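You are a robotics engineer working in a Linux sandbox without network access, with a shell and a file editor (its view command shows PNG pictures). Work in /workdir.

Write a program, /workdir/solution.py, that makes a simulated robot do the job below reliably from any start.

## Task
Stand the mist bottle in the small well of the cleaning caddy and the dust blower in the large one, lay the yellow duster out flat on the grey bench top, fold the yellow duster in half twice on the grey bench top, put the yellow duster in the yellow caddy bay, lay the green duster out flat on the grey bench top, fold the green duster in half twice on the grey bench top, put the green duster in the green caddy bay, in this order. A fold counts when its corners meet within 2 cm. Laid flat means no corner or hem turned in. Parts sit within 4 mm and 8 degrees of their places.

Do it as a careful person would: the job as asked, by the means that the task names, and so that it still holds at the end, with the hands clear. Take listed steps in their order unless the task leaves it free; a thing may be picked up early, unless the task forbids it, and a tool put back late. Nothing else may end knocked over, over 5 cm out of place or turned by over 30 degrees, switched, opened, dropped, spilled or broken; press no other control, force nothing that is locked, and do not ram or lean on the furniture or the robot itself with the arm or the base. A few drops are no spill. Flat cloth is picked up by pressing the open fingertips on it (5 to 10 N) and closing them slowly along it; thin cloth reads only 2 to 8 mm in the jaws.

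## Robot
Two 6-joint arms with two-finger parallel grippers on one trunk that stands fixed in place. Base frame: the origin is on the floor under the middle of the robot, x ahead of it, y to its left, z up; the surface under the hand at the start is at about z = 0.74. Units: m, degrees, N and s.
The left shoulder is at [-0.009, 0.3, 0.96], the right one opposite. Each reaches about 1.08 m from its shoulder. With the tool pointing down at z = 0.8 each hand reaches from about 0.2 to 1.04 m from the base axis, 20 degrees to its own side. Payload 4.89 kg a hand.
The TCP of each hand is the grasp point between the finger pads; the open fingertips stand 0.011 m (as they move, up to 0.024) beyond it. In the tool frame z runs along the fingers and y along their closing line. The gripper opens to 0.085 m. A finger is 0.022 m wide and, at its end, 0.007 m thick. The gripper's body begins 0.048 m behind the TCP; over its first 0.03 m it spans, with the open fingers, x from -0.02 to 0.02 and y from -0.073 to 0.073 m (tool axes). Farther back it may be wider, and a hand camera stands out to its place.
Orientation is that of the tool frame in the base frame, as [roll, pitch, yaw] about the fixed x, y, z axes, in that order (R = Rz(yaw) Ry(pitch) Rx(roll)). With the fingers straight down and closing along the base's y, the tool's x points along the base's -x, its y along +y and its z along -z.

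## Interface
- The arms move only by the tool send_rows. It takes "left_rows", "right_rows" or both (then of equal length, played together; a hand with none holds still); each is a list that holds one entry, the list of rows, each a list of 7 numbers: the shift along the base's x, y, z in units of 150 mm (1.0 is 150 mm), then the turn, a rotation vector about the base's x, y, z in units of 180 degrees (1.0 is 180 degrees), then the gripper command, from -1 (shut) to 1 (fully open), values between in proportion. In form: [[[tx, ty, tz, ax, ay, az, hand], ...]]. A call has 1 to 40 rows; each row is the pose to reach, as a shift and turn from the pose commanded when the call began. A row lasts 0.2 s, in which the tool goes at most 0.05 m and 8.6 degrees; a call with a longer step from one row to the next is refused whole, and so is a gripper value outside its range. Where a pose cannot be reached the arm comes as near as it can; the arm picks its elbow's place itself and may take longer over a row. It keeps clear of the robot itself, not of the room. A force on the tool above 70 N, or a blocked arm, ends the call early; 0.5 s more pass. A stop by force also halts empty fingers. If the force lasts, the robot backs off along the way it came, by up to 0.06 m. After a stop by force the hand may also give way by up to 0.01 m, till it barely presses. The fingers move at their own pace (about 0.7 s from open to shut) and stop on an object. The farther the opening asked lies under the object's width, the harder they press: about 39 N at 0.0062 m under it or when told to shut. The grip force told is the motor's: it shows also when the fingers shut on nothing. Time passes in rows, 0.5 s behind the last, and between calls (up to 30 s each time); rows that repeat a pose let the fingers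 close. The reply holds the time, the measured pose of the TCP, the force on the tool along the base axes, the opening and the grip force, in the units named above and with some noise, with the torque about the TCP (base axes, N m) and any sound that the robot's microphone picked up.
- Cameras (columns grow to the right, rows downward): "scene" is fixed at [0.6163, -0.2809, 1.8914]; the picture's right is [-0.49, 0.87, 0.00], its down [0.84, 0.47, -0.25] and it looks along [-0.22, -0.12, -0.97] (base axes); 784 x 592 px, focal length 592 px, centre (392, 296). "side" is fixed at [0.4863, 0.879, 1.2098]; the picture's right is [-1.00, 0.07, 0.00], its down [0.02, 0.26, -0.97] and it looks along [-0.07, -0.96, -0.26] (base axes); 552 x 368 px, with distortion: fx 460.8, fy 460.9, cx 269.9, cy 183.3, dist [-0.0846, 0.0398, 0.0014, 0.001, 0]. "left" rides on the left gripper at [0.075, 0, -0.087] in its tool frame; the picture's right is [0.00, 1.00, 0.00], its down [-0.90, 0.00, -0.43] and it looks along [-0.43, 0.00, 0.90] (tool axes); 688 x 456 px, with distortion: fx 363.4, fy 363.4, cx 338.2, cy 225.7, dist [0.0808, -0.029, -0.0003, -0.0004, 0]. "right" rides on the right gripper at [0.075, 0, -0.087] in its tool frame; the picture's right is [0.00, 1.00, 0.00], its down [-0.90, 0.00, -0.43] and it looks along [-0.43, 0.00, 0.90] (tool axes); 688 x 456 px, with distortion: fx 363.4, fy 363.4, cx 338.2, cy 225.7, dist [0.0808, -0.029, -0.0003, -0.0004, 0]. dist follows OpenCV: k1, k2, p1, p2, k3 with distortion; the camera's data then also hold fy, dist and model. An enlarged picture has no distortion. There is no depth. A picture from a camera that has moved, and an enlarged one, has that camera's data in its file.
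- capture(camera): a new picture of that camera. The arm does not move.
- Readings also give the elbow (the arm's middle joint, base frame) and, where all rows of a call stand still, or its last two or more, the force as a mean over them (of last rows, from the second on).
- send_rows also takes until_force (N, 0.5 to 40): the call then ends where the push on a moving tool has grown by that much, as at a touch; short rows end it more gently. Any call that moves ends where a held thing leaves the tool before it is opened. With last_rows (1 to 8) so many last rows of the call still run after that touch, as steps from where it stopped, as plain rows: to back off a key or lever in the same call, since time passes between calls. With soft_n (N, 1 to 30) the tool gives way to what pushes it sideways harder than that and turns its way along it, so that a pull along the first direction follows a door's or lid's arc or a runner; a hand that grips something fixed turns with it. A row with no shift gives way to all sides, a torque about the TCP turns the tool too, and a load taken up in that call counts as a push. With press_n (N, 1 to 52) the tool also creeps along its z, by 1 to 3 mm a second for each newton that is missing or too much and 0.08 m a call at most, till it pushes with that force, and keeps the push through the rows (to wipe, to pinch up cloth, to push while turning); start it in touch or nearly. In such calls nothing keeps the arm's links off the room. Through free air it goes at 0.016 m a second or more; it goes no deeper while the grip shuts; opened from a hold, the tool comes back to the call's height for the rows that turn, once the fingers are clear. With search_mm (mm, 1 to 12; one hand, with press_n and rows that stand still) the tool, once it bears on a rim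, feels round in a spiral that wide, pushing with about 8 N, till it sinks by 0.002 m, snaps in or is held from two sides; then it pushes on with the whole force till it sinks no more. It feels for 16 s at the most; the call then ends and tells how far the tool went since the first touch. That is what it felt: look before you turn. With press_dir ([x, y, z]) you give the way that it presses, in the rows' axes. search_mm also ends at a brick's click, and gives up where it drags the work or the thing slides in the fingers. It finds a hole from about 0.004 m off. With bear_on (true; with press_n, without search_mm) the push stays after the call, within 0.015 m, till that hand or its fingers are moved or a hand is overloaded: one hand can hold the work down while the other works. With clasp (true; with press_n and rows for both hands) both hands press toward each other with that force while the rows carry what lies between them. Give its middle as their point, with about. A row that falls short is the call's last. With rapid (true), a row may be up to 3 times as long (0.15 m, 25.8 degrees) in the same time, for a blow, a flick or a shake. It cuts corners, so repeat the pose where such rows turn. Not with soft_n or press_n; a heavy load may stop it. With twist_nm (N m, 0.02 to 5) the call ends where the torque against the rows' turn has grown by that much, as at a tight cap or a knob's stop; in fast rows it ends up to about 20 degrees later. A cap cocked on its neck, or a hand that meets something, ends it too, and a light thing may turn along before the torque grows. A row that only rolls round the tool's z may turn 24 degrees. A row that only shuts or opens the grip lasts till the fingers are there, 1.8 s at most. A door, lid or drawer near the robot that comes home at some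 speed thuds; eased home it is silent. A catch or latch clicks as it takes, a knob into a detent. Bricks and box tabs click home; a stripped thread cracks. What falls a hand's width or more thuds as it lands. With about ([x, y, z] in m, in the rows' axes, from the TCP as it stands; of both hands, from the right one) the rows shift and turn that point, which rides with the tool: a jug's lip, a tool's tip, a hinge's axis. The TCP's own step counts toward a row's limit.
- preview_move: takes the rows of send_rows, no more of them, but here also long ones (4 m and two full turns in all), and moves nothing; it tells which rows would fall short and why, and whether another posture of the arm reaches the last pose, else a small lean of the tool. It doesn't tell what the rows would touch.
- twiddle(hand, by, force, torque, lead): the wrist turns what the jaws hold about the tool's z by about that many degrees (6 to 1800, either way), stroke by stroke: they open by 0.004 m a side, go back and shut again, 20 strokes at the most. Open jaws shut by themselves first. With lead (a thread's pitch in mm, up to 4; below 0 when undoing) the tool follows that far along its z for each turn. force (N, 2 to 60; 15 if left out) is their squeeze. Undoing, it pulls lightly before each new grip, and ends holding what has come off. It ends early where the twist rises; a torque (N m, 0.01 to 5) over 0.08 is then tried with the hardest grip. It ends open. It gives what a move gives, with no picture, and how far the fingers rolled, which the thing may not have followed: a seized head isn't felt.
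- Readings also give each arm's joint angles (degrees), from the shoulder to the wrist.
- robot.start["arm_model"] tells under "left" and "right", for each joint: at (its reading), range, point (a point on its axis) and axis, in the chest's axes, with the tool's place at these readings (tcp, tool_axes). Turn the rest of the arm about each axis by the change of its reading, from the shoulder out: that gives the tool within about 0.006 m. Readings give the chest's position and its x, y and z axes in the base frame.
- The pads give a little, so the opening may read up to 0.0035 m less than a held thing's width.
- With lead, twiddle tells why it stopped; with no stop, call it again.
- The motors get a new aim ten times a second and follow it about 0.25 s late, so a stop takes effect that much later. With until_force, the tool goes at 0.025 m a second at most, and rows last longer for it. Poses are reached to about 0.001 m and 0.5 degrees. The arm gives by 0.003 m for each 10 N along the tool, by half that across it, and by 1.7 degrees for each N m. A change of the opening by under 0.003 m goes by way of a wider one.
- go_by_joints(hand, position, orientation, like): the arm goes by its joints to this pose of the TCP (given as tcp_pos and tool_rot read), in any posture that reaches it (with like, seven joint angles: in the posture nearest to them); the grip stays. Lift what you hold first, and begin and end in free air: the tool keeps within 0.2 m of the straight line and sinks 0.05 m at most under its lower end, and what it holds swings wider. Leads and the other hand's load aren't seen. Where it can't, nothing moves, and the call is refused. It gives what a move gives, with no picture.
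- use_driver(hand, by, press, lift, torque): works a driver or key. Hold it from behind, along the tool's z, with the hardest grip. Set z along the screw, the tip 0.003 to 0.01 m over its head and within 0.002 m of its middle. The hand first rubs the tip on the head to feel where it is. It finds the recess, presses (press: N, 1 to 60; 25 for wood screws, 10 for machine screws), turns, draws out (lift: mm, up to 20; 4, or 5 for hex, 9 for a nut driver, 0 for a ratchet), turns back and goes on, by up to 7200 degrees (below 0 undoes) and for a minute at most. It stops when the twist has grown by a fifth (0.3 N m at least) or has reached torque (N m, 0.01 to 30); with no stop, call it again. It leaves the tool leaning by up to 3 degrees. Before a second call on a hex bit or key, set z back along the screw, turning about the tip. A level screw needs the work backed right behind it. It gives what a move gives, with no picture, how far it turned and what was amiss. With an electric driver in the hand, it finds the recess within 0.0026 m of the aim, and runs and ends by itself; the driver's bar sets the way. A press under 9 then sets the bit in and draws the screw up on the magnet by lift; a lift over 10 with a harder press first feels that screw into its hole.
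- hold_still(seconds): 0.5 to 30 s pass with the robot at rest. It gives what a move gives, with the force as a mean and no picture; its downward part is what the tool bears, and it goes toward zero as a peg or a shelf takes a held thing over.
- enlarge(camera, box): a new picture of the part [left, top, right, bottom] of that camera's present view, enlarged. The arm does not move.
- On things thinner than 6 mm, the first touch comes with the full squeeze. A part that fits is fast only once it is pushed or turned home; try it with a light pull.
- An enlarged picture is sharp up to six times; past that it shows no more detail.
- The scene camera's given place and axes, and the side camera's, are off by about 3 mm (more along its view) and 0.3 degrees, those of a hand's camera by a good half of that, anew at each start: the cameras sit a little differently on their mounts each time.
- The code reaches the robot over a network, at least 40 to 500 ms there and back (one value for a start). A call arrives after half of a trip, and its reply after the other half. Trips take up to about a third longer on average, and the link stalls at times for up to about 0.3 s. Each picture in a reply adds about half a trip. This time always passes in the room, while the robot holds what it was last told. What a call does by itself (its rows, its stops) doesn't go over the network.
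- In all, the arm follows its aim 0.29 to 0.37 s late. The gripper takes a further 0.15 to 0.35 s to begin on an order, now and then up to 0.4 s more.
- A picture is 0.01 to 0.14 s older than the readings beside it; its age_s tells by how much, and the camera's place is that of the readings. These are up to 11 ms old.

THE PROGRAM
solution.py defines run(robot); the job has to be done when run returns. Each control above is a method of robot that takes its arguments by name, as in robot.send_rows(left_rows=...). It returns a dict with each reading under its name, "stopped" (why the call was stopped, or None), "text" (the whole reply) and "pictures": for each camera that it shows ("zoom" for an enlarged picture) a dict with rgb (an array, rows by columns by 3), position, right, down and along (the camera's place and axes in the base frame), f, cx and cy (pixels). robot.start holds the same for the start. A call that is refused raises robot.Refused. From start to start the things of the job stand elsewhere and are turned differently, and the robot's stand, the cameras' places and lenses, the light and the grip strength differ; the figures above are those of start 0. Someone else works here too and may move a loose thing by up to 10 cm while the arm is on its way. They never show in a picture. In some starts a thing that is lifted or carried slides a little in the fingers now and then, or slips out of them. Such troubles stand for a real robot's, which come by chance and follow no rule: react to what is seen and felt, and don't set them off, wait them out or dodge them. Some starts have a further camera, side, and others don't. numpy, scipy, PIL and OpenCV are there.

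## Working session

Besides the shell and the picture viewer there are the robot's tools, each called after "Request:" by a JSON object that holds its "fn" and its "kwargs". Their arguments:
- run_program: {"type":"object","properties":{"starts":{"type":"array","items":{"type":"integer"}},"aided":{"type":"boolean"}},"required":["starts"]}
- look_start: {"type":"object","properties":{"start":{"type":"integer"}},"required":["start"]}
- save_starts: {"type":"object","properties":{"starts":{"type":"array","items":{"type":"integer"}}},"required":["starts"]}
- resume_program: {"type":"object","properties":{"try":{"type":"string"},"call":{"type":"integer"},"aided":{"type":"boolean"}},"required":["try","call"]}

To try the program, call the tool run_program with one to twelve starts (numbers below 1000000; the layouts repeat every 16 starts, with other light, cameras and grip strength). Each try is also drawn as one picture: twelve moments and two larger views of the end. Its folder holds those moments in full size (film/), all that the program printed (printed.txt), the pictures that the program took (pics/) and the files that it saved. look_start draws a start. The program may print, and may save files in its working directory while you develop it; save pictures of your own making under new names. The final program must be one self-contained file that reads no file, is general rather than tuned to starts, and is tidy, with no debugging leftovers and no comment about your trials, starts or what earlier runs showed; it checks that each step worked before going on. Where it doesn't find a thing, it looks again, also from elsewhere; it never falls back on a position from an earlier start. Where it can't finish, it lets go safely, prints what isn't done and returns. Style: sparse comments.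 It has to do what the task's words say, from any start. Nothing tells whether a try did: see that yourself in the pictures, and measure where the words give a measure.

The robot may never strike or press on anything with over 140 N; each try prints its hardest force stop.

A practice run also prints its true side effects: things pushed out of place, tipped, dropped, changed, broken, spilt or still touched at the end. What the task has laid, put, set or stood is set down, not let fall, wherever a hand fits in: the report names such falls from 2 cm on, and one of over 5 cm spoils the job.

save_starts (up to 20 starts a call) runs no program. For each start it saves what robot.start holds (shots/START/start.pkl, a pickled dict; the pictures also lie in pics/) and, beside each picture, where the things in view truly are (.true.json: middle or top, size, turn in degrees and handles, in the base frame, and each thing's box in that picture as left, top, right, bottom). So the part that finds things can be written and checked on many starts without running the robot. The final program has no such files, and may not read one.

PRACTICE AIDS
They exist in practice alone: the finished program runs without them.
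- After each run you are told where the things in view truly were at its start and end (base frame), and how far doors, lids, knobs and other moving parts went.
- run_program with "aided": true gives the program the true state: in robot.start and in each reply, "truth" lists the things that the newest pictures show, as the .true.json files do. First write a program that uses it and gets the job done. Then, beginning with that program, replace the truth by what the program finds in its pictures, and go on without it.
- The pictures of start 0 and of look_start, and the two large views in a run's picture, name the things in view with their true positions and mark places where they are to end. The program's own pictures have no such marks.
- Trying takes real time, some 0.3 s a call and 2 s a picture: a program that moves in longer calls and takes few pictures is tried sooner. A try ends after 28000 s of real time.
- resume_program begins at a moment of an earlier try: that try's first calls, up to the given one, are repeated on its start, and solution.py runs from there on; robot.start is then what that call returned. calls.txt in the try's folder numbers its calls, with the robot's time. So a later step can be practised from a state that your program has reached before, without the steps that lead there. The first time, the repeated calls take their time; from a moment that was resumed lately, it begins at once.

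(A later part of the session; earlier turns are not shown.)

```bash
cd /workdir; cat dev/job.py; cat dev/hands.py; cat solution.py
```

```text
from seat import *  #D
from cloth import *  #D


class Job(Seating, Laundry):
    def steps(self):
        """What is to be done, in order; each step tells whether it worked."""
        for part in PARTS:
            yield f'standing the {part.name} in its well', functools.partial(self.seat, part)
        for colour in BAYS:
            yield f'laying out, folding and stowing the {colour} duster', functools.partial(self.launder, colour)
        for part in PARTS:
            yield f'the last check of the {part.name}', functools.partial(self.seat, part)

    def withdraw(self):
        self.let_go()
        self.a.move(self.route({h: self.rest(h) for h in SIDE})[1])


@guarded  #D
def run(robot):
    job = Job(Arms(robot))
    steps = list(job.steps())
    try:
        while steps:
            log('STEP', steps[0][0].split()[-2 if 'duster' in steps[0][0] else -1 if 'last' in steps[0][0] else 3])  #D
            if not steps[0][1]():
                break
            steps.pop(0)
    finally:
        job.withdraw()
        log('END', len(steps))  #D
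        for name, _ in steps:
            print('Not done:', name)
from sight import *  #D
PARTS = (BOTTLE, BLOWER)
EYE, GAZE = vec(0.075, 0, -0.087), unit(vec(-0.43, 0, 0.9))


class Mishap(Exception):
    pass


def easy(hand, p, R):
    """Whether the arm takes this pose with room to spare, well ahead of the trunk."""
    joints, span, roll = wrist(hand, p, R)
    return 0.25 < span < 0.8 and -150 < roll < 160 and joints[:, 0].min() > 0.17


class Hands:
    """Moves that keep clear of the room and of the other arm."""

    def __init__(self, arms):
        self.a, self.mid = arms, 0.0
        self.room = Room(behind=[block((-0.72, 0), (1, 4), 0, 3)])

    def rest(self, hand):
        return [(vec(0.56, self.mid + 0.44 * SIDE[hand], 1.0), down(), 1.0)]

    def clearance(self, ways, start=None, load=None, without=()):
        """The least room that is left on these ways; load gives the balls that a hand carries."""
        def gaps(row):
            balls = [np.vstack([body(h, p, R, (g + 1) * 0.0425), placed((load or {}).get(h, np.zeros((0, 4))), p, R)])
                     for h, (p, R, g) in zip(SIDE, row)]
            return np.r_[gap(*balls) - 0.008, [0.82 - stretch(h, p, R)[0] for h, (p, R, _) in zip(SIDE, row)],
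                         self.room.gaps(np.vstack(balls), without)]

        now = {h: self.a.pose(h) for h in SIDE}
        poses = self.a.rows({h: ways.get(h, []) for h in SIDE}, 0.25, start or now)
        tight = 0 if start else np.minimum(0, gaps(now.values()) - 0.003)
        self.why = lambda: min(((g.min(), int(g.argmin()), row[0][0], row[1][0]) for row in zip(*poses.values()) for g in [gaps(row) - tight]), key=lambda x: x[0])  #D
        return min(((gaps(row) - tight).min() for row in zip(*poses.values())), default=1.0)

    def route(self, goals, start=None):
        """The clearance and the waypoints of a way to each hand's goals: up first, then round the other arm."""
        best = None
        for aside, height in ((0, 0.84), (0.1, 0.86), (0, 0.95), (0.2, 0.95)):
            ways = {}
            for h, points in goals.items():
                (here, R, _), (q, S, g) = start[h] if start else self.a.pose(h), points[0]
                p, step = at(here, max(here[2], height)), vec(0, aside * SIDE[h], 0)
                q = at(q, max(q[2], height)) + step
                roll, half = stretch(h, q, S)[1] - stretch(h, p, R)[1], (p + step + q) / 2
                ways[h] = [(p, reaching(h, p, R, 0.812)) if p[2] > here[2] + 0.005 else (),
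                           (p + step, reaching(h, p + step, R, 0.812)) if aside and p[2] < 0.99 else (),
                           (half, reaching(h, half, R @ turn(UP, -SIDE[h] * roll / 2), 0.812), g) if abs(roll) > 140 else (),
                           (q, reaching(h, q, S, 0.812), g), *(points if norm(q - points[0][0]) > 0.001 else [(), *points[1:]])]
            clear = self.clearance(ways, start)
            if not best or clear > best[0] + 0.002:
                best = clear, ways
            if clear > 0:
                break
        return best

    def travel(self, goals, **options):
        clear, ways = self.route(goals)
        if clear < 0: self.clearance(ways); log('TIGHT', self.why())  #D
        stopped = self.a.move(ways, **options)
        short = max(norm(self.a.pos(h) - points[-1][0]) for h, points in goals.items())
        if stopped or short > 0.012:
            raise Mishap(stopped or 'out of reach')


class Lookout(Hands):
    """Finds the things on the bench and keeps the model of the room up to date."""

    def __init__(self, arms):
        super().__init__(arms)
        self.caddy = self.near = self.wall = None
        self.guesses, self.heaps, self.stocktakes = {part: [] for part in PARTS}, {}, 0
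        self.chance = np.random.default_rng(0)

    def overview(self):
        """Four pictures of the bench from high up, each time from somewhat elsewhere."""
        shift, pictures = (0, 0.07, -0.07)[self.stocktakes % 3], []
        self.stocktakes += 1
        for ys in ((0.33, -0.3), (0.03, -0.58)):
            self.travel({h: [(vec(0.345 + abs(shift) / 3, y + shift, 1.2), down(), 1.0)] for h, y in zip(SIDE, ys)}, hold=2)
            pictures += [self.a.see(h).balanced() for h in SIDE]
        return pictures

    def take_stock(self):
        pictures = self.overview()
        self.place_caddy(*find_caddy(pictures))
        if not self.wall:
            self.place_walls(*find_walls(pictures))
        self.place_tub(pictures)
        response, basket = find_basket(pictures)
        if response > 0.35:
            yaw = heading(basket.R[:, 0])
            self.room['basket'] = [block(basket.p, np.add(BASKET, 0.02), yaw, BASKET_TOP + 0.005),
                                   block(basket.p, np.subtract(BASKET, 0.06), yaw, BASKET_TOP + 0.035)]
            self.room['beyond'] = [block((self.wall + 0.16, basket.p[1] + 0.64), (1, 1), 0, 3)]
            self.mid = min(0.0, basket.p[1] - 0.329)
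        for part in PARTS:
            self.place_part(part, [pose for _, pose in part.search(pictures)[:2]])
        self.heaps = {colour: find_heap(pictures, colour, basket.p if response > 0.35 else None) for colour in BAYS}
        log('stock', 'wall', self.wall, 'basket', response, basket.p, 'mid', self.mid, self.heaps, {p.name: [(g.p, g.R[:, 2]) for g in v] for p, v in self.guesses.items()})  #D

    def place_caddy(self, quality, pose):
        log('caddy', quality, pose.p, heading(pose.R[:, 0]))  #D
        if quality < 0.4:
            raise Mishap('the caddy is out of sight')
        self.caddy, yaw = pose, heading(pose.R[:, 0])
        self.near = max((pose.p + pose.R @ vec(BAY[0], y, 0))[0] for y in (-0.135, 0.135)) + 0.001
        self.room['caddy'] = [wall for colour in BAYS for wall in frame(self.bay(colour), BAY, yaw, RIM, 0.004)]
        self.room['caddy'] += [block(pose.p + pose.R @ at(PLATE, 0), 2 * np.array(PLATE[2:4]), yaw, PLATE[6])]
        self.room['caddy'] += [block(self.well(part), (0, 0), 0, RIM, part.radius + 0.005) for part in PARTS]

    def place_walls(self, response, ahead, right):
        if response < 0.3:
            raise Mishap('the wall is out of sight')
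        self.wall = ahead
        self.room['walls'] = [block((ahead + 0.5, 0), (1, 4), 0, 3), block((0, right - 0.5), (4, 1), 0, 3)]

    def place_tub(self, pictures):
        response, tub = find_tub(pictures)
        log('tub', response, tub.p, heading(tub.R[:, 0]))  #D
        if response > 0.3:
            self.room['tub'] = frame(tub.p, np.add(TUB, 0.004), heading(tub.R[:, 0]), TUB_TOP, 0.019)

    def place_part(self, part, poses):
        self.guesses[part] = poses
        self.room[part.name] = part.blocks(poses[0]) if poses else []

    def bay(self, colour):
        return at(self.caddy.p + self.caddy.R @ BAYS[colour], FLOOR)

    def well(self, part):
        return at(self.caddy.p + self.caddy.R @ part.well, FLOOR)

    def check_caddy(self, pictures):
        """Find the caddy anew, and shift each picture's camera so that they all agree on its place."""
        found = CADDY.fit(pictures, self.caddy, (0.003, 0.003, 0, 0, 0, 0.015))
        self.place_caddy(*(found if found[0] > 0.5 else max(found, find_caddy(pictures), key=lambda x: x[0])))
        for picture in pictures if len(pictures) > 1 else ():
            _, seen = CADDY.fit([picture], self.caddy, (0.002, 0.002, 0.002, 0, 0, 0.008))
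            R = self.caddy.R @ seen.R.T
            log('  register', _, (seen.p - self.caddy.p) * 1000, heading(R[:, 0]))  #D
            picture.pos, picture.axes = self.caddy.p + R @ (picture.pos - seen.p), picture.axes @ R.T

    def views(self, hand, target, other):
        """(cost, two poses) from which a hand sees a point from two sides, past the balls of the other arm."""
        found = []
        for yaw, pitch in itertools.product(range(-180, 180, 15), (32, 48)):
            R = down(yaw, pitch - 25.5)
            eye = target - R @ GAZE * 0.3
            p = eye - R @ EYE
            if easy(hand, p, R):
                balls = body(hand, p, R, 0.085)
                line = np.c_[np.linspace(eye, target - R @ GAZE * 0.06, 13), np.full(13, 0.01)]
                if self.room.gap(balls) > 0.02 and gap(balls, other) > 0.035:
                    hidden = gap(line, other) < 0 or self.room.gap(line) < 0
                    found.append((hidden + (48 - pitch) / 60 + 0.2 * self.chance.random(), yaw, stretch(hand, p, R)[1], (p, R, 1.0)))
        pairs = [(a[0] + b[0] + abs(abs(wrap(a[1] - b[1])) - 80) / 50 + degrees(a[3][1] @ self.a.rot(hand).T) / 300, a[3], b[3])
                 for a, b in itertools.permutations(found, 2) if abs(a[2] - b[2]) < 140 and abs(wrap(a[1] - b[1])) > 40]
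        return sorted(pairs, key=lambda pair: pair[0])

    def inspect(self, target, holder=None):
        """Two close pictures of a point; a hand that holds something stays where it is."""
        options = []
        for hand in SIDE.keys() - {holder}:
            p, R, _ = self.a.pose(holder) if holder else self.rest(OTHER[hand])[0]
            options += [(*pair, hand) for pair in self.views(hand, target, body(OTHER[hand], p, R, 0.05))[:16]]
        for _, first, second, hand in sorted(options, key=lambda option: option[0]):
            goals = {h: [first] if h == hand else self.rest(h) for h in SIDE if h != holder}
            there = {h: goals[h][0] if h in goals else self.a.pose(h) for h in SIDE}
            if self.route({hand: [second]}, there)[0] > 0 and self.route(goals)[0] > 0:
                self.travel(goals, hold=2)
                pictures = [self.a.see(hand).balanced()]
                self.travel({hand: [second]}, hold=2)
                log('inspect', hand, _, first[0], second[0])  #D
                return pictures + [self.a.see(hand).balanced()]
        raise Mishap('no view within reach')
import sys; sys.path.insert(0,'/workdir/dev')
from job import *
def shot(a,h,name,c,half):
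    p=a.zoom(h,[c+vec(x,y,0)*half for x in(-1,1) for y in(-1,1)]); save(name+'.png',p.rgb); pickle.dump(p.data,open(name+'.pkl','wb'))
def aim(target,dist,yaw,pitch):
    R=down(yaw,pitch-25.5)
    return target-R@GAZE*dist-R@EYE,R,1.0
def close(w,name,c,pitches,yaws=(-90,-70,-110,-50),half=0.085):
    for pitch,yaw in itertools.product(pitches,yaws):
        goal={'left':[aim(c,0.25,yaw,pitch)],'right':w.rest('right')}
        if easy('left',*goal['left'][0][:2]) and w.route(goal)[0]>0:
            w.travel(goal,hold=2); shot(w.a,'left',f'{name}{w.n:02d}',c,half); w.travel({h:w.rest(h) for h in SIDE}); return
    log('noview')
@guarded
def run(robot):
    w=Job(Arms(robot)); a=w.a; S=start_no(); colour='yellow'; P['limit']=1700; log('STEP',colour); fake=os.environ.get('FAKE'); N=[0]
    def snap(tag,c):
        if 'side' not in robot.start['pictures']: return
        pic=Picture(robot.start['pictures']['side']); H,W=pic.rgb.shape[:2]; hw=max(0.115*pic.f[0]/norm(c-pic.pos),W/12); hh=hw*H/W
        m=np.clip(pic.project(c),[hw,hh],[W-hw,H-hh]); N[0]+=1
        d=a.note(robot.enlarge(camera='side',box=[int(x) for x in(m[0]-hw,m[1]-hh,m[0]+hw,m[1]+hh)]))['pictures']['zoom']
        save(f'D{N[0]:02d}{tag}.png',d['rgb']); pickle.dump(d,open(f'D{N[0]:02d}{tag}.pkl','wb'))
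    def late(more=0): return time.time()-T0>P['limit']+more
    def release(plan,c):
        a.move({h:[(a.pos(h)+UP*0.012*abs(a.rot(h)[2,1]),None,jaw(0.028))] for h in plan},speed=0.1,hold=2); snap('open',c)
        a.move({h:[(a.pos(h)-a.rot(h)[:,2]*0.04+UP*0.01,)] for h in plan},speed=0.1); snap('free',c)
    def lay2(plan,course):
        for again in range(2):
            if a.width('left')>0.0027: break
            w.press(plan,5); o=P['opening']+0.004
            a.play({h:[(a.pos(h)+s.inner*0.0006*(-1)**i-a.rot(h)[:,2]*(tip(o*f)-tip(0)),a.rot(h),jaw(o*f)) for i,f in enumerate(np.linspace(0,1,8)[1:])] for h,s in plan.items()},press_n=5)
            a.move({h:[(a.pos(h)+UP*0.015,)] for h in plan}); w.pinch(plan,P['opening'],force=26); log('CATCH',a.width('left'),a.width('right'))
        w.carry(course(plan)[0],speed=0.1)
        now={h:s._replace(middle=w.tips(h)*XY) for h,s in plan.items()}; steps=course(now)
        w.carry(*steps[1:3],speed=0.12,hold=4); snap('hung',w.tips('left')-UP*0.07)
        c=vec(w.near+0.13,w.mid+0.07,TOP+0.02); k=course.keywords
        for i,(tilt,drag) in enumerate([(0,0.05),(48,0.05),(26,0.05)] if S%2 else [(0,0.05),(26,0.05),(48,0.05)]):
            for t in range(tilt,-1,-6):
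                steps=w.laying(now,**{**k,'tilt':t,'drag':drag})
                if w.clearance({h:[s[h] for s in steps[3:]] for h in plan},steps[2])>0: break
            if i: w.carry({h:w.held(h,w.tips(h)+vec(0.06,0,0.13),steps[2][h][1]) for h in plan},steps[2],speed=0.12,hold=3)
            w.carry(*steps[3:],speed=0.1); log('laid',t,a.width('left'),a.width('right')); snap(f'laid{t}',c)
        release(plan,c)
    def relay(v,d,force):
        k,z=v.facing(way(180)),FELT+0.006; inner=cross(UP,unit(v.quad[(k+1)%4]-v.quad[k])); opening=d+0.013; c=vec(w.near+0.13,w.mid+0.04,TOP+0.02)
        plan=next(p for _,p in w.plans([[Spot(v.halfway(k,d-opening/2),inner,0)]],opening,z) if 'right' in p and p['right'].R[1,0]<0)
        log('RELAY',d,force); w.pinch(plan,opening,z,force=force); snap(f'pinch{d*1000:.0f}',c)
        steps=w.laying({'right':plan['right']._replace(middle=w.tips('right')*XY)},wrap(-heading(inner)),vec(w.near+0.06+d/2,w.mid,0),way(180),SIZE/2-0.7*d,0,0,TOP+0.006)
        w.carry(steps[0],speed=0.1); w.carry(*steps[1:3],speed=0.12,hold=2); snap('hung',w.tips('right')-UP*0.06)
        w.carry(*steps[3:],speed=0.1); snap('laid',c); release(plan,c)
    def view():
        v=w.look(colour); close(w,'F',at(v.middle,TOP)+vec(0,0.07,0),(62,55,48,40)); return v
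    lay=w.lay
    for n in range(1 if fake else 9):
        if late(-600): return
        v=w.flatten(colour,n>0)
        if not v: return
        try:
            w.lay=lay; w.first_fold(v); v=w.look(colour)
            if v.strip_gap()>0.03: log('REDO'); continue
            P['force']=(14,22)[(S//2+S//16+n)%2]; P['opening']=(0.042,0.032)[S//16%2]
            w.lay=lay2; w.second_fold(v); v=view()
            for i in range(3):
                if v.stack_gap()>0.045 or late(200): break
                relay(v,(0.052,0.036,0.025)[(S+S//16+i)%3],(9,16)[S%2]); v=view()
        except Mishap as e: log('MISHAP',e); w.let_go()
```

```bash
cd /workdir; cp dev/cloth.py dev/cloth_030.py; cp solution.py dev/sol_030.txt; sed -n 225,425p dev/cloth.py
```

```text
        """Press the pleat's foot on the bench and draw it out flat with the outer finger."""
        a = self.a
        self.press(inner, 4)
        for h in inner: log('landed', state(a, h))  #D
        a.play({h: [(a.pos(h) - d * (opening / 2 + more) * f - a.rot(h)[:, 2] * (tip(opening * f) - tip(0)), a.rot(h), jaw(opening * f))
                    for f in np.linspace(0, 1, 8)[1:]] for h, d in inner.items()}, press_n=4)
        for h in inner: log('unpinched', state(a, h))  #D

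    def holding(self, hand):
        return self.a.grip[hand] == SHUT and self.a.width(hand) > 0.00025

    def check(self, hands, stopped=None):
        if stopped or not all(map(self.holding, hands)):
            raise Mishap(stopped or 'the cloth is not in the fingers')

    def carry(self, *steps, **options):
        self.check(steps[0], self.a.move({h: [s[h] for s in steps] for h in steps[0]}, **options))

    def tips(self, hand):
        return self.a.pos(hand) + self.a.rot(hand)[:, 2] * tip(0)

    @staticmethod
    def held(hand, q, R):
        """A pose like R that puts the shut fingertips at q."""
        for _ in range(2):
            R = reaching(hand, q - R[:, 2] * tip(0), R, 0.808)
        return q - R[:, 2] * tip(0), R, SHUT

    def level(self, hand, q, yaw, lean):
        """A pose with both shut fingertips level on q, leaning as nearly as asked as the arm can."""
        for other in sorted(range(-36, 37, 4), key=lambda x: abs(x - lean)):
            R = down(yaw, other)
            if stretch(hand, touching(q, R, 0, q[2]), R)[0] < 0.803:
                return touching(q, R, 0, q[2]), R, SHUT
        return self.held(hand, q, down(yaw))


class Laundry(Pinching):
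    """The work on the dusters, done on the clear strip of bench between the caddy and the wall."""
    astray = True
    n = 0  #D

    def survey(self, colour, low, high, tallest=0.07):
        """The relief of a duster within a rectangle of the bench, told apart from the bay's walls."""
        a, y = self.a, (low[1] + high[1]) / 2
        hand = 'right' if y < 0.03 else 'left'
        for x in max(0.3, low[0] + 0.12) - np.arange(0, 0.15, 0.01):
            spots = [vec(x, y + s * 0.055 * SIDE[hand], 1.135) for s in (-1, 1)]
            R = reaching(hand, spots[0], down())
            if x < 0.27 or a.expect(hand, (spots[1], R)).project(vec(low[0], y, TOP))[1] > -5:
                break
        grid = Grid(low, high, 0.0008)
        corners = [vec(x, y + s * (high[1] - y), TOP) for x in (low[0], high[0]) for s in (-0.9, 0.9)]
        self.travel({hand: [(spots[1], R, 1.0)], OTHER[hand]: self.rest(OTHER[hand])}, hold=2)
        first = a.zoom(hand, corners)
        a.move({hand: [(spots[0], R)]}, hold=2)
        second = a.zoom(hand, corners)
        relief = Relief(first, second, grid, colour, tallest, self.walls(colour, first.pos, grid))
        self.n += 1; self.name = f'L{self.n:02d}'; self.last = relief  #D
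        pickle.dump((first.data, second.data, grid, colour, self.caddy), open(self.name + '.pkl', 'wb')); save(self.name + '.png', draw(relief))  #D
        if relief.mask.sum() * grid.res ** 2 < 0.003:
            self.astray = True
            raise Mishap('the duster is out of sight')
        v = Duster(relief)
        log('look', self.name, hand, 'area', v.share, 'sides', v.sides, 'top', v.top, 'wavy', v.wavy, 'blunt', v.blunt, 'keen', v.keen.round(), 'gaps', v.strip_gap(), v.stack_gap())  #D
        return v

    def walls(self, colour, eye, grid):
        """Where the walls of a bay show in a raster of the bench."""
        mask = np.zeros(grid.shape, np.uint8)
        for wall in frame(self.bay(colour), BAY, heading(self.caddy.R[:, 0]), RIM, 0.004):
            points = cuboid(wall, FLOOR)
            cells = grid.cell(points + (points - eye) * points[:, 2:] / (eye[2] - TOP - points[:, 2:]))
            cv2.fillConvexPoly(mask, cv2.convexHull(cells.round().astype(np.int32)), 1)
        return cv2.dilate(mask, disc(2)) > 0

    def watch_caddy(self):
        """Find the caddy anew from right above it."""
        self.travel({'right': [(at(self.caddy.p + vec(-0.04, -0.03, 0), 1.135), down(), 1.0)], 'left': self.rest('left')}, hold=2)
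        self.check_caddy([self.a.see('right').balanced()])

    def look(self, colour):
        return self.survey(colour, (self.near - 0.03, self.mid - 0.29), (self.wall + 0.02, self.mid + 0.29))

    def mark(self, v, text, plan=None):  #D
        marks = [('l', v.xy[k], v.xy[k] - v.inward[k] * 0.004, (0, 255, 0)) for k in range(0, v.n, 3) if v.thick[k] < 0.007]  #D
        marks += [('t', v.xy[i], f'{q:.1f}') for i, q in v.corners.items() if q > 0.1]  #D
        marks += [('l', s.middle - s.inner * 0.02, s.middle + s.inner * 0.02, (255, 0, 255) if h == 'left' else (0, 255, 255)) for h, s in (plan or {}).items()]  #D
        save(self.name + '.png', draw(v.relief, marks + [('T', v.relief.grid.high - vec(0.035, 0.02), text)]))  #D

    def fetch(self, colour, opening, force):
        """Find a duster, take it by an outlying part, away from the other one, and trail it on the strip."""
        self.take_stock()
        place = self.heaps[colour]
        if place is None:
            raise Mishap('the duster is out of sight')
        v = self.survey(colour, place[:2] - 0.17, place[:2] + 0.17, 0.09)
        grid = v.relief.grid
        other = coloured(v.relief.rgb, 'green' if colour == 'yellow' else 'yellow').astype(np.uint8)
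        apart = (ndimage.distance_transform_edt(cv2.morphologyEx(other, cv2.MORPH_OPEN, disc(4)) == 0) * grid.res
                 if other.sum() > 500 else np.ones(grid.shape))
        spots = []
        for i, depth in itertools.product(range(0, v.n, 8), (0.03, 0.05)):
            u = v.inward[i]
            p = v.xy[i] + u * depth
            off = 1 - v.relief.covers(p + np.outer(np.linspace(-0.6, 0.6, 9), u * opening)).mean()
            crowded = max(0, 0.08 - v.relief.seen(apart, v.relief.behind(p[None]))[0])
            spots.append(Spot(p, u, 3 * off + 25 * crowded - 8 * norm(p - v.middle) + 0.2 * self.chance.random(), 0))
        spots.sort(key=lambda spot: spot.cost)
        for _, plan in itertools.chain.from_iterable(self.plans([spots[i:i + 30]], opening, TOP + 0.012) for i in range(0, len(spots), 30)):
            (hand, stance), = plan.items()
            z = TOP + max(0.012, v.relief.at(stance.middle[None])[0] - 0.02)
            if self.route(self.above(plan, opening, z))[0] > 0:
                self.mark(v, 'fetch', plan)  #D
                self.pinch(plan, opening, z, force)
                self.carry({hand: self.held(hand, at(stance.middle, TOP + 0.47), stance.R)}, speed=0.15, hold=2)
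                log('lifted', state(self.a, hand))  #D
                self.astray = False
                return self.trail(hand, opening, -SIDE[hand], 0.47)
        raise Mishap('no hold within reach')

    def trail(self, hand, opening, s, height=0.32):
        """Hang what one hand holds and draw it out along the strip, toward the left or (s < 0) the right."""
        a = self.a
        R, here = a.rot(hand), self.tips(hand)
        x = self.near + 0.16
        top = vec(x, self.mid - 0.27 * s, TOP + max(0.37, height - 0.04))
        half = SIDE[hand] * (stretch(hand, a.pos(hand), R)[1] - stretch(hand, a.pos(hand), down())[1]) / 2
        apex = here + (top - here) * vec(1, 1, 0) * min(0.4, 0.1 / norm((top - here)[:2]))
        log('trail', hand, s)  #D
        self.carry(*[{hand: self.held(hand, q, S)} for q, S in (
            (at(here, max(here[2], TOP + 0.07)), R), (at(apex, TOP + height), down(half)), (top, down()),
            (vec(x, self.mid + 0.07 * s, TOP + 0.05), down()), (vec(x, self.mid + 0.18 * s, FELT + 0.004), down()))])
        if abs(a.rot(hand)[2, 1]) < 0.04:
            self.unpinch({hand: vec(0, -s, 0)}, opening)
        else:
            a.move({hand: [(None, None, jaw(opening))]})

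    def abreast(self, plan, centre, d, spin, rest=0):
        """Poses that hold the pinches d apart across the bench, once turned by spin less rest."""
        return {h: self.held(h, centre + way(90 - rest) * SIDE[h] * d / 2, turn(UP, spin - rest) @ s.R) for h, s in plan.items()}

    def lifting(self, plan, opening):
        """The turn, the distance between the pinches and the steps that hang the cloth between both hands."""
        left, right = (at(plan[h].middle + plan[h].inner * opening / 2, FELT) for h in SIDE)
        spin, d, centre = wrap(90 - heading(left - right)), norm(left - right), (left + right) / 2
        top = vec(self.near + 0.1, self.mid, TOP + 0.33)
        steps = [self.abreast(plan, centre + UP * 0.04, d, spin, spin)]
        steps += [self.abreast(plan, centre + (top - centre) * vec(f, f, min(1, 1.5 * f)), d, spin, spin * (1 - f))
                  for f in (0.25, 0.5, 0.75, 1)]
        return spin, top, steps

    def choose(self, v, opening, widest):
        """The best two-handed hold that the arms can take and lift: (plan, whether it is laid away from the robot)."""
        best = None
        options = [(promise + 0.12 * self.chance.random(), i, j) for promise, i, j in v.pairs(widest)]
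        for promise, i, j in sorted(options, reverse=True)[:6]:
            if best and promise < best[0]:
                break
            out, tried = cross(unit(v.xy[j] - v.xy[i]), UP), 0
            for cost, plan in self.plans([v.spots(i, opening), v.spots(j, opening)], opening):
                spin = wrap(90 - heading(plan['left'].middle - plan['right'].middle))
                if abs(spin) > 115 or not all(-150 < 20 + SIDE[h] * (wrap(s.yaw) + spin) < 160 for h, s in plan.items()):
                    continue
                away = (turn(UP, spin) @ out)[0] > 0
                worth = promise - 0.15 * cost - abs(spin) / 1500
                tried += 1
                if tried > 12:
                    break
                if best and worth < best[0]:
                    continue
                steps = self.lifting(plan, opening)[2]
                if (self.clearance({h: [s[h] for s in steps] for h in SIDE}, steps[0]) > 0
                        and self.route(self.above(plan, opening))[0] > 0):
                    best = worth, plan, away
            log('option', promise, v.xy[i][:2], v.xy[j][:2], tried, best and best[0])  #D
        return best and best[1:]

    def spread(self, plan, away, opening):
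        """Hang what both hands hold, draw it taut, swing it out and lay it down with the held side leading."""
        a = self.a
        spin, top, steps = self.lifting(plan, opening)
        self.carry(*steps, speed=0.2)
        if (a.force('right') - a.force('left'))[1] < 4:
            a.move({h: [pose] for h, pose in self.abreast(plan, top, 0.38, spin).items()}, speed=0.025, until_force=2.5)
        d, pull = norm(self.tips('left') - self.tips('right')), (a.force('right') - a.force('left'))[1] / 2
        log('taut', d, 'pull', pull, 'spin', spin, 'away', away, a.width('left'), a.width('right'))  #D
        self.check(SIDE)
        d -= 0.003 + max(pull, 0) * 0.001
        inner = {h: turn(UP, spin) @ s.inner for h, s in plan.items()}
        foot = 0.022 + opening * max(abs(u[0]) for u in inner.values())
        if away:
            ahead, start, back, end = 1, self.near + 0.23, self.near - 0.01, self.wall - 0.025 - foot
        else:
            ahead, start, back, end = -1, self.near + 0.05, self.wall - 0.06, self.near + 0.012 + foot
        while self.room.gap(np.vstack([body(h, p, R) for h, (p, R, _) in self.abreast(plan, vec(back, self.mid, TOP + 0.28), d, spin).items()])) < 0.01 and back > self.near:
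            back -= 0.005
        steps = [self.abreast(plan, vec(x, self.mid, TOP + z), d, spin)
                 for x, z in ((start, 0.31), (back, 0.285), (end - 0.03 * ahead, 0.04), (end + 0.008 * ahead, 0.03), (end, 0.012))]
        level = {h: self.level(h, vec(end, self.mid + SIDE[h] * (d / 2 - 0.006), FELT + 0.003), s.yaw + spin, s.lean) for h, s in plan.items()}
        opened = {h: (p - inner[h] * (opening / 2 + 0.006), R, jaw(opening)) for h, (p, R, _) in level.items()}
```

```bash
cd /workdir; cat dev/lib.py
```

```text
import functools
import itertools
from collections import namedtuple

import numpy as np
import cv2
from scipy import ndimage
from scipy.optimize import minimize
from scipy.spatial.transform import Rotation as Rot

TOP = 0.74
FELT = TOP + 0.0025
SIDE = {'left': 1.0, 'right': -1.0}
OTHER = {'left': 'right', 'right': 'left'}
UP = np.array([0.0, 0.0, 1.0])
XY = np.array([1.0, 1.0, 0.0])
SHUT = -1.0
SHOULDER = np.array([0.06, -0.42, 0.96])


def vec(*a):
    return np.array(a, float)


def at(p, z):
    return vec(p[0], p[1], z)


def norm(v):
    return float(np.linalg.norm(v))


def unit(v):
    return np.asarray(v, float) / max(norm(v), 1e-9)


def cross(a, b):
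    return vec(a[1] * b[2] - a[2] * b[1], a[2] * b[0] - a[0] * b[2], a[0] * b[1] - a[1] * b[0])


def heading(d):
    return float(np.degrees(np.arctan2(d[1], d[0])))


def way(deg):
    return vec(np.cos(np.radians(deg)), np.sin(np.radians(deg)), 0)


def wrap(deg, period=360.0):
    return (deg + period / 2) % period - period / 2


def turn(axis, deg):
    return cv2.Rodrigues(unit(axis) * np.radians(deg))[0]


def degrees(R):
    return float(np.degrees(np.arccos(np.clip((np.trace(R) - 1) / 2, -1, 1))))


def ramp(x, zero, one):
    return np.clip((x - zero) / (one - zero), 0, 1)


def righting(axis):
    """The shortest turn that stands this axis upright."""
    return turn(cross(axis, UP) + vec(1e-9, 0, 0), np.degrees(np.arccos(np.clip(axis[2], -1, 1))))


def down(yaw=0.0, lean=0.0, toward=None):
    """Tool pointing down, its fingertips leaning toward a heading (by default away from its camera)."""
    R = turn(UP, yaw) @ np.diag([-1.0, 1.0, -1.0])
    return turn(way((yaw if toward is None else toward) - 90), lean) @ R


def jaw(opening):
    return float(np.clip(opening / 0.0425 - 1, -1, 1))


def tip(opening):
    """How far the fingertips stand beyond the TCP."""
    return 0.024 - 0.057 * (1 - np.sqrt(1 - (opening / 0.114 - 0.105) ** 2))


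def wrist(hand, p, R):
    """The wrist's three joints from the tool back, the distance from the shoulder, and the last joint's angle."""
    m = vec(1, -SIDE[hand], 1)
    z, x = R[:, 2] * m, R[:, 0] * m
    c = (p - 0.242 * R[:, 2]) * m - SHOULDER
    pan = np.arctan2(c[1], c[0]) - np.arcsin(min(1, 0.134 / np.hypot(c[0], c[1])))
    across = vec(-np.sin(pan), np.cos(pan), 0)
    w = unit(cross(z, across))
    joints = np.array([c, c - 0.1 * w, c - 0.1 * w - 0.134 * across])
    return (joints + SHOULDER) * m, norm(joints[2]), np.degrees(np.arctan2(cross(-w, x) @ z, -w @ x))


def stretch(hand, p, R):
    return wrist(hand, p, R)[1:]


def placed(balls, p, R):
    return np.c_[p + balls[:, :3] @ R.T, balls[:, 3]]


def gripper(p, R, opening=0.0):
    """Balls (x, y, z, radius) that stand for a gripper with its camera."""
    w, end = opening / 2, tip(opening)
    finger = [(-0.005, w + 0.004, end - 0.006, 0.008), (0.005, w + 0.004, end - 0.006, 0.008), (0, w + 0.004, end - 0.018, 0.012),
              (0, w + 0.008, end - 0.038, 0.015), (0, 0.017 + 0.85 * w, -0.045, 0.018), (0, 0.049 + 0.2 * w, -0.073, 0.017)]
    rest = [(0, 0, -0.07, 0.028), (0.08, 0, -0.1, 0.028), (-0.043, 0, -0.093, 0.026)]
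    rest += [(0, 0, z, 0.045) for z in (-0.105, -0.14, -0.18, -0.22, -0.26)]
    return placed(np.array(finger + [(x, -y, z, r) for x, y, z, r in finger] + rest), p, R)


def body(hand, p, R, opening=0.0):
    """Balls that stand for a gripper and its arm."""
    joints, span, _ = wrist(hand, p, R)
    shoulder = SHOULDER * vec(1, -SIDE[hand], 1)
    u = unit(joints[2] - shoulder)
    bend = np.sqrt(max(0.0, 0.409 ** 2 - (span / 2) ** 2))
    chain = [*joints, (joints[2] + shoulder) / 2 + bend * unit(UP - u[2] * u)]
    links = np.vstack([np.linspace(a, b, n, endpoint=False) for a, b, n in zip(chain, chain[1:], (2, 3, 7))])
    aside = 1.45 * (joints[1] - joints[2])
    upper = np.linspace(chain[3] + aside, shoulder + aside, 4)[:3]
    links = np.vstack([links, joints[1] + 0.2 * (joints[1] - joints[0]), chain[3], chain[3] + aside / 2, upper])
    return np.vstack([gripper(p, R, opening), np.c_[links, np.full(len(links), 0.058)]])


def gap(a, b):
    return float((np.linalg.norm(a[:, None, :3] - b[None, :, :3], axis=2) - a[:, None, 3] - b[None, :, 3]).min())


def block(middle, size, yaw, top, rounding=0.0):
    return [middle[0], middle[1], size[0] / 2, size[1] / 2, *way(yaw)[:2], top, rounding]


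def frame(middle, size, yaw, top, thick):
    """The four walls of an open box."""
    return [block(at(middle, 0) + way(yaw + 90 * k) * (size[k % 2] - thick) / 2, (thick, size[1 - k % 2]), yaw + 90 * k, top)
            for k in range(4)]


def outside(a, b):
    """The signed distance from a corner, given those from its two faces."""
    return np.hypot(np.maximum(a, 0), np.maximum(b, 0)) + np.minimum(np.maximum(a, b), 0)


class Room(dict):
    """Named lists of upright blocks that the arms keep clear of."""

    def gaps(self, balls, without=()):
        x, y, long, wide, c, s, top, rounding = np.array([b for k, v in self.items() if k not in without for b in v]).T
        dx, dy = balls[:, :1] - x, balls[:, 1:2] - y
        level = outside(np.abs(dx * c + dy * s) - long, np.abs(dy * c - dx * s) - wide) - rounding
        return outside(level, balls[:, 2:3] - top).min(1) - balls[:, 3]

    def gap(self, balls):
        return float(self.gaps(balls).min())


def outward(hand, p):
    return heading(p[:2] - vec(0.06, 0.42 * SIDE[hand]))


def reaching(hand, p, R, limit=0.8):
    """R, leaned away from the shoulder as far as it takes to reach p."""
    axis = way(outward(hand, p) - 90)
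    for lean in range(0, 62, 2):
        S = turn(axis, lean) @ R
        if stretch(hand, p, S)[0] < limit:
            break
    return S


def touching(p, R, opening, z=FELT):
    """The TCP's place when the fingertips stand on height z round p."""
    return at(p, z + 0.011 * abs(R[2, 0])) - R[:, 2] * tip(opening)


class Picture:
    def __init__(self, data):
        self.data = data
        self.rgb = data['rgb']
        self.pos = np.array(data['position'], float)
        self.axes = np.array([data['right'], data['down'], data['along']], float)
        self.f = vec(data['f'], data.get('fy', data['f']))
        self.centre = vec(data['cx'], data['cy'])
        self.dist = np.array(data.get('dist', np.zeros(5)), float)
        self.K = np.array([[self.f[0], 0, self.centre[0]], [0, self.f[1], self.centre[1]], [0, 0, 1]])

    def project(self, points):
        q = (np.asarray(points) - self.pos) @ self.axes.T
        n = np.clip(q[..., :2] / np.maximum(q[..., 2:], 1e-3), -1.4, 1.4)
        if self.dist.any():
            k1, k2, p1, p2, _ = self.dist
            x, y = n[..., 0], n[..., 1]
            r2 = x * x + y * y
            k = 1 + k1 * r2 + k2 * r2 * r2
            n = np.stack([x * k + 2 * p1 * x * y + p2 * (r2 + 2 * x * x),
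                          y * k + p1 * (r2 + 2 * y * y) + 2 * p2 * x * y], -1)
        return n * self.f + self.centre

    def ray(self, uv):
        uv = np.asarray(uv, float)
        n = cv2.undistortPoints(uv.reshape(-1, 1, 2), self.K, self.dist).reshape(-1, 2)
        return (np.c_[n, np.ones(len(n))] @ self.axes).reshape(uv.shape[:-1] + (3,))

    def onto(self, uv, z):
        d = self.ray(uv)
        return self.pos + d * ((z - self.pos[2]) / d[..., 2])[..., None]

    def warp(self, rays, size):
        """The picture seen along rays @ (column, row, 1); black where it does not reach."""
        H = np.linalg.inv(self.axes @ rays)
        maps = cv2.initUndistortRectifyMap(self.K, self.dist, H, np.eye(3), size, cv2.CV_32FC1)
        x, y, z = (a * np.arange(size[0]) + b * np.arange(size[1])[:, None] + c for a, b, c in self.axes @ rays)
        return cv2.remap(self.rgb, *maps, cv2.INTER_LINEAR) * (np.maximum(np.abs(x), np.abs(y)) < 1.3 * z)[..., None]

    def flat(self, grid, z):
        """The picture laid on a level raster at height z."""
        return self.warp(np.c_[(0, -grid.res, 0), (-grid.res, 0, 0), at(grid.high, z) - self.pos], grid.shape[::-1])

    def balanced(self):
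        """The picture with its light greys made neutral and of one brightness."""
        pixels = self.rgb[::4, ::4].reshape(-1, 3).astype(np.float32)
        grey = pixels[np.ptp(pixels, axis=1) < 0.27 * pixels.max(1)]
        light = grey[grey.sum(1) >= np.percentile(grey.sum(1), 70)] if len(grey) else pixels + 1
        return Picture({**self.data, 'rgb': np.clip(self.rgb * (170 / np.median(light, 0)), 0, 255).astype(np.uint8)})

    def toward(self, point, half, n):
        """An n by n picture, from the same place, of what lies within half of the point."""
        along = unit(point - self.pos)
        right = unit(cross(self.axes[1], along))
        view = Picture(dict(rgb=None, position=self.pos, right=right, down=cross(along, right), along=along,
                            f=n / 2 * norm(point - self.pos) / half, cx=n / 2, cy=n / 2))
        view.rgb = self.warp(view.axes.T @ np.array([[1, 0, -n / 2], [0, 1, -n / 2], [0, 0, view.f[0]]]), (n, n))
        return view


class Grid:
    """A level raster seen from above: rows run toward -x, columns toward -y."""

    def __init__(self, low, high, res):
        self.res, self.high = res, vec(high[0], high[1])
        self.shape = tuple(np.ceil((self.high - np.asarray(low)[:2]) / res).astype(int))

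    def points(self, z):
        r, c = np.indices(self.shape, np.float32)
        return np.stack([self.high[0] - r * self.res, self.high[1] - c * self.res, np.full_like(r, z)], -1)

    def cell(self, p):
        """Column and row."""
        return ((self.high - np.asarray(p)[..., :2]) / self.res)[..., ::-1]

    def place(self, cell):
        return self.high - np.asarray(cell, float)[..., ::-1] * self.res


def blur(image, sigma):
    return cv2.GaussianBlur(image, (0, 0), sigma)


def disc(radius):
    return cv2.getStructuringElement(cv2.MORPH_ELLIPSE, (2 * int(radius) + 1,) * 2)


def largest(mask):
    n, labels, stats, _ = cv2.connectedComponentsWithStats(mask.astype(np.uint8))
    return labels == 1 + np.argmax(stats[1:, 4]) if n > 1 else mask.astype(bool)


HUES = {'yellow': (15, 34, 120), 'green': (46, 82, 70), 'blue': (99, 116, 85), 'red': (170, 10, 110)}


def coloured(rgb, colour):
    low, high, least = HUES[colour]
    h, s, v = cv2.split(cv2.cvtColor(rgb, cv2.COLOR_RGB2HSV))
    return ((h.astype(int) - low) % 180 <= (high - low) % 180) & (s > least) & (v > 20)


def shade(rgb):
    return np.log(cv2.cvtColor(rgb, cv2.COLOR_RGB2GRAY).astype(np.float32) + 4)


def grain(rgb):
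    """The fine texture along the rows, at an even contrast."""
    g = blur(shade(rgb), 0.7)
    g -= cv2.GaussianBlur(g, (21, 1), 2.5)
    return g / (np.sqrt(blur(g * g, 2.5)) + 0.002)


class Relief:
    """A duster's outline and heights over the bench, from two pictures taken side by side."""

    def __init__(self, a, b, grid, colour, tallest, hidden):
        self.grid = grid
        first, second = a.flat(grid, TOP), b.flat(grid, TOP)
        tinted = coloured(first, colour) & ~hidden
        self.patches = cv2.morphologyEx(tinted.astype(np.uint8), cv2.MORPH_OPEN, disc(0.004 / grid.res)) > 0
        seen = tinted & (cv2.dilate(largest(self.patches).astype(np.uint8), disc(0.004 / grid.res)) > 0)
        A, B = grain(first), grain(second)
        base, above = a.pos[1] - b.pos[1], a.pos[2] - TOP
        shifts = np.arange(-3, abs(base) * tallest / (above - tallest) / grid.res + 1).astype(int)
        power = blur(A * A, 4), blur(B * B, 4)
        score = []
        for s in shifts * int(np.sign(base)):
            score.append(blur(A * np.roll(B, s, 1), 4) / np.sqrt(power[0] * np.roll(power[1], s, 1) + 1e-6))
        score = np.array(score)
        k = np.clip(score.argmax(0), 1, len(shifts) - 2)
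        lo, mid, hi = (np.take_along_axis(score, (k + i)[None], 0)[0] for i in (-1, 0, 1))
        shift = (shifts[k] + np.clip((lo - hi) / np.minimum(2 * (lo + hi - 2 * mid), -1e-6), -1, 1)) * grid.res
        height = cv2.medianBlur((above * shift / (abs(base) + shift)).astype(np.float32), 5)
        sure = (cv2.erode(seen.astype(np.uint8), np.ones((11, 1))) > 0) & (mid > 0.4)
        if sure.any():
            height = height[tuple(ndimage.distance_transform_edt(~sure, return_distances=False, return_indices=True))]
            height += 0.003 - np.clip(np.percentile(height[sure], 1), -0.005, 0.003)
        self.rgb, self.mask, self.height, self.sure = first, seen, height, sure
        grey = shade(first)
        self.lines = (blur(grey, 4) - blur(grey, 1.5)) * cv2.erode(seen.astype(np.uint8), disc(6))
        self.eye = a.pos

    def seen(self, image, points):
        cell = self.grid.cell(points)
        return ndimage.map_coordinates(image, [cell[..., 1], cell[..., 0]], order=1, mode='nearest')

    def behind(self, points):
        """Where the cloth above these points of the bench shows in the raster."""
        shown = points
        for _ in range(3):
            height = self.seen(self.height, shown)[..., None]
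            shown = points + (points - self.eye) * XY * height / (self.eye[2] - TOP - height)
        return shown

    def at(self, points):
        return self.seen(self.height, self.behind(points))

    def covers(self, points):
        return self.seen(self.mask.astype(np.float32), self.behind(points))


class Outline:
    """A relief's rim in steps of 2 mm, anticlockwise from above, with its bends and how thick it is."""
    STEP = 0.002

    def __init__(self, relief):
        self.relief = relief
        res = relief.grid.res
        rim = max(cv2.findContours(relief.mask.astype(np.uint8), cv2.RETR_EXTERNAL, cv2.CHAIN_APPROX_NONE)[0], key=len)
        rim = ndimage.gaussian_filter1d(rim[:, 0].astype(float), 1.5, axis=0, mode='wrap')
        s = np.r_[0, np.cumsum(np.linalg.norm(np.roll(rim, -1, 0) - rim, axis=1))] * res
        t = np.arange(0, s[-1], self.STEP)
        self.cells = np.stack([np.interp(t, s, np.r_[rim[:, k], rim[0, k]]) for k in (0, 1)], 1)
        flat = np.c_[relief.grid.place(self.cells), np.full(len(t), TOP)]
        self.n = len(t)
        along = np.roll(flat, -4, 0) - np.roll(flat, 4, 0)
        self.inward = np.cross(UP, along / np.linalg.norm(along, axis=1, keepdims=True))
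        depths = np.arange(0.003, 0.031, 0.002)
        self.profile = relief.seen(relief.height, flat[:, None] + self.inward[:, None] * depths[:, None])
        edge = ndimage.median_filter(self.profile[:, 0], 11, mode='wrap')
        self.xy = (flat + (relief.eye - flat) * (edge / (relief.eye[2] - TOP))[:, None]) * XY
        self.thick = ndimage.median_filter(self.profile[:, :6].max(1), 5, mode='wrap')
        self.bend = self.turning(self.xy, 8)
        self.keenness = np.min([self.turning(flat, k) for k in (3, 7, 12)], axis=0)

    @staticmethod
    def turning(xy, k):
        a, b = xy - np.roll(xy, k, 0), np.roll(xy, -k, 0) - xy
        return np.degrees(np.arctan2(np.cross(a, b)[:, 2], (a * b).sum(1)))

    def peaks(self, least=45):
        return np.flatnonzero((self.bend > least) & (self.bend == ndimage.maximum_filter1d(self.bend, 15, mode='wrap')))

    def part(self, i, n, sense=1):
        return (i + sense * np.arange(n)) % self.n


class Arms:
    def __init__(self, robot):
        self.robot, self.now = robot, robot.start
        self.grip = {h: SHUT if self.now[h + '_finger_force'] > 5 else jaw(self.width(h)) for h in SIDE}
        shown = robot.start['pictures']
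        self.mount = {h: (Picture(shown[h]), self.pos(h), self.rot(h)) for h in SIDE if h in shown}

    def pos(self, hand):
        return np.array(self.now[hand + '_tcp_pos'])

    def rot(self, hand):
        return Rot.from_euler('xyz', self.now[hand + '_tool_rot'], degrees=True).as_matrix()

    def width(self, hand):
        return self.now[hand + '_grip_width']

    def force(self, hand):
        return np.array(self.now.get(hand + '_mean force', self.now[hand + '_force']))

    def note(self, reply):
        if 'left_tcp_pos' in reply:
            self.now = reply
        return reply

    def play(self, poses, **options):
        """Send one row for each (place, orientation, grip) of each hand; tell why it stopped, if it did."""
        base = {h: (self.pos(h), self.rot(h)) for h in poses}
        for i in range(0, len(next(iter(poses.values()))), 40):
            rows = {}
            for h, all_poses in poses.items():
                part, (p0, R0) = all_poses[i:i + 40], base[h]
                rows[h + '_rows'] = [[[*map(float, (p - p0) / 0.15),
                                       *map(float, Rot.from_matrix(R @ R0.T).as_rotvec() / np.pi), float(g)]
                                      for p, R, g in part]]
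                base[h], self.grip[h] = part[-1][:2], part[-1][2]
            try:
                stopped = self.note(self.robot.send_rows(**rows, **options))['stopped']
            except self.robot.Refused as refusal:
                stopped = str(refusal)
                print('REFUSED', stopped)  #D
            if stopped:
                return stopped
        return None

    def pose(self, hand):
        return self.pos(hand), self.rot(hand), self.grip[hand]

    def rows(self, ways, speed=0.23, start=None):
        """Row by row through each hand's waypoints (place, orientation, grip); None or no entry keeps a value."""
        now = {h: start[h] if start else self.pose(h) for h in ways}
        poses = {h: [] for h in ways}
        for k in range(max(map(len, ways.values()))):
            if not any(k < len(points) and points[k] for points in ways.values()):
                continue
            goal, spin, n = {}, {}, 1
            for h, points in ways.items():
                asked = (*points[k], None, None, None)[:3] if k < len(points) else (None,) * 3
                goal[h] = tuple(old if new is None else new for new, old in zip(asked, now[h]))
                spin[h] = Rot.from_matrix(goal[h][1] @ now[h][1].T).as_rotvec()
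                n = max(n, norm(goal[h][0] - now[h][0]) / (0.2 * speed), np.degrees(norm(spin[h])) / 8)
            for h in ways:
                (p, R, g), (q, _, e) = now[h], goal[h]
                for f in np.linspace(0, 1, int(np.ceil(n)) + 1)[1:]:
                    poses[h].append((p + f * (q - p), cv2.Rodrigues(f * spin[h])[0] @ R, g + f * (e - g)))
            now = goal
        return poses

    def move(self, ways, speed=0.23, hold=0, **options):
        return self.play({h: rows + rows[-1:] * hold for h, rows in self.rows(ways, speed).items()}, **options)

    def see(self, camera):
        picture = Picture(self.note(self.robot.capture(camera=camera))['pictures'][camera])
        if camera in SIDE:
            self.mount[camera] = picture, self.pos(camera), self.rot(camera)
        return picture

    def expect(self, hand, pose=None):
        """The hand's camera as it now stands, or would at a pose, without taking a picture."""
        if hand not in self.mount:
            self.see(hand)
        old, p, R = self.mount[hand]
        q, S = (pose or self.pose(hand))[:2]
        view = Picture(old.data)
        view.pos, view.axes = q + S @ R.T @ (old.pos - p), old.axes @ R @ S.T
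        return view

    def zoom(self, hand, points):
        """An enlarged picture that holds these points."""
        view = self.expect(hand)
        size = vec(*view.rgb.shape[1::-1])
        uv = np.clip(view.project(points), 0, size)
        half = size * np.clip(max(np.ptp(uv, axis=0) / size), 1 / 6, 1) / 2
        middle = np.clip((uv.min(0) + uv.max(0)) / 2, half, size - half)
        box = [int(round(x)) for x in (*(middle - half), *(middle + half))]
        return Picture(self.note(self.robot.enlarge(camera=hand, box=box))['pictures']['zoom'])
```

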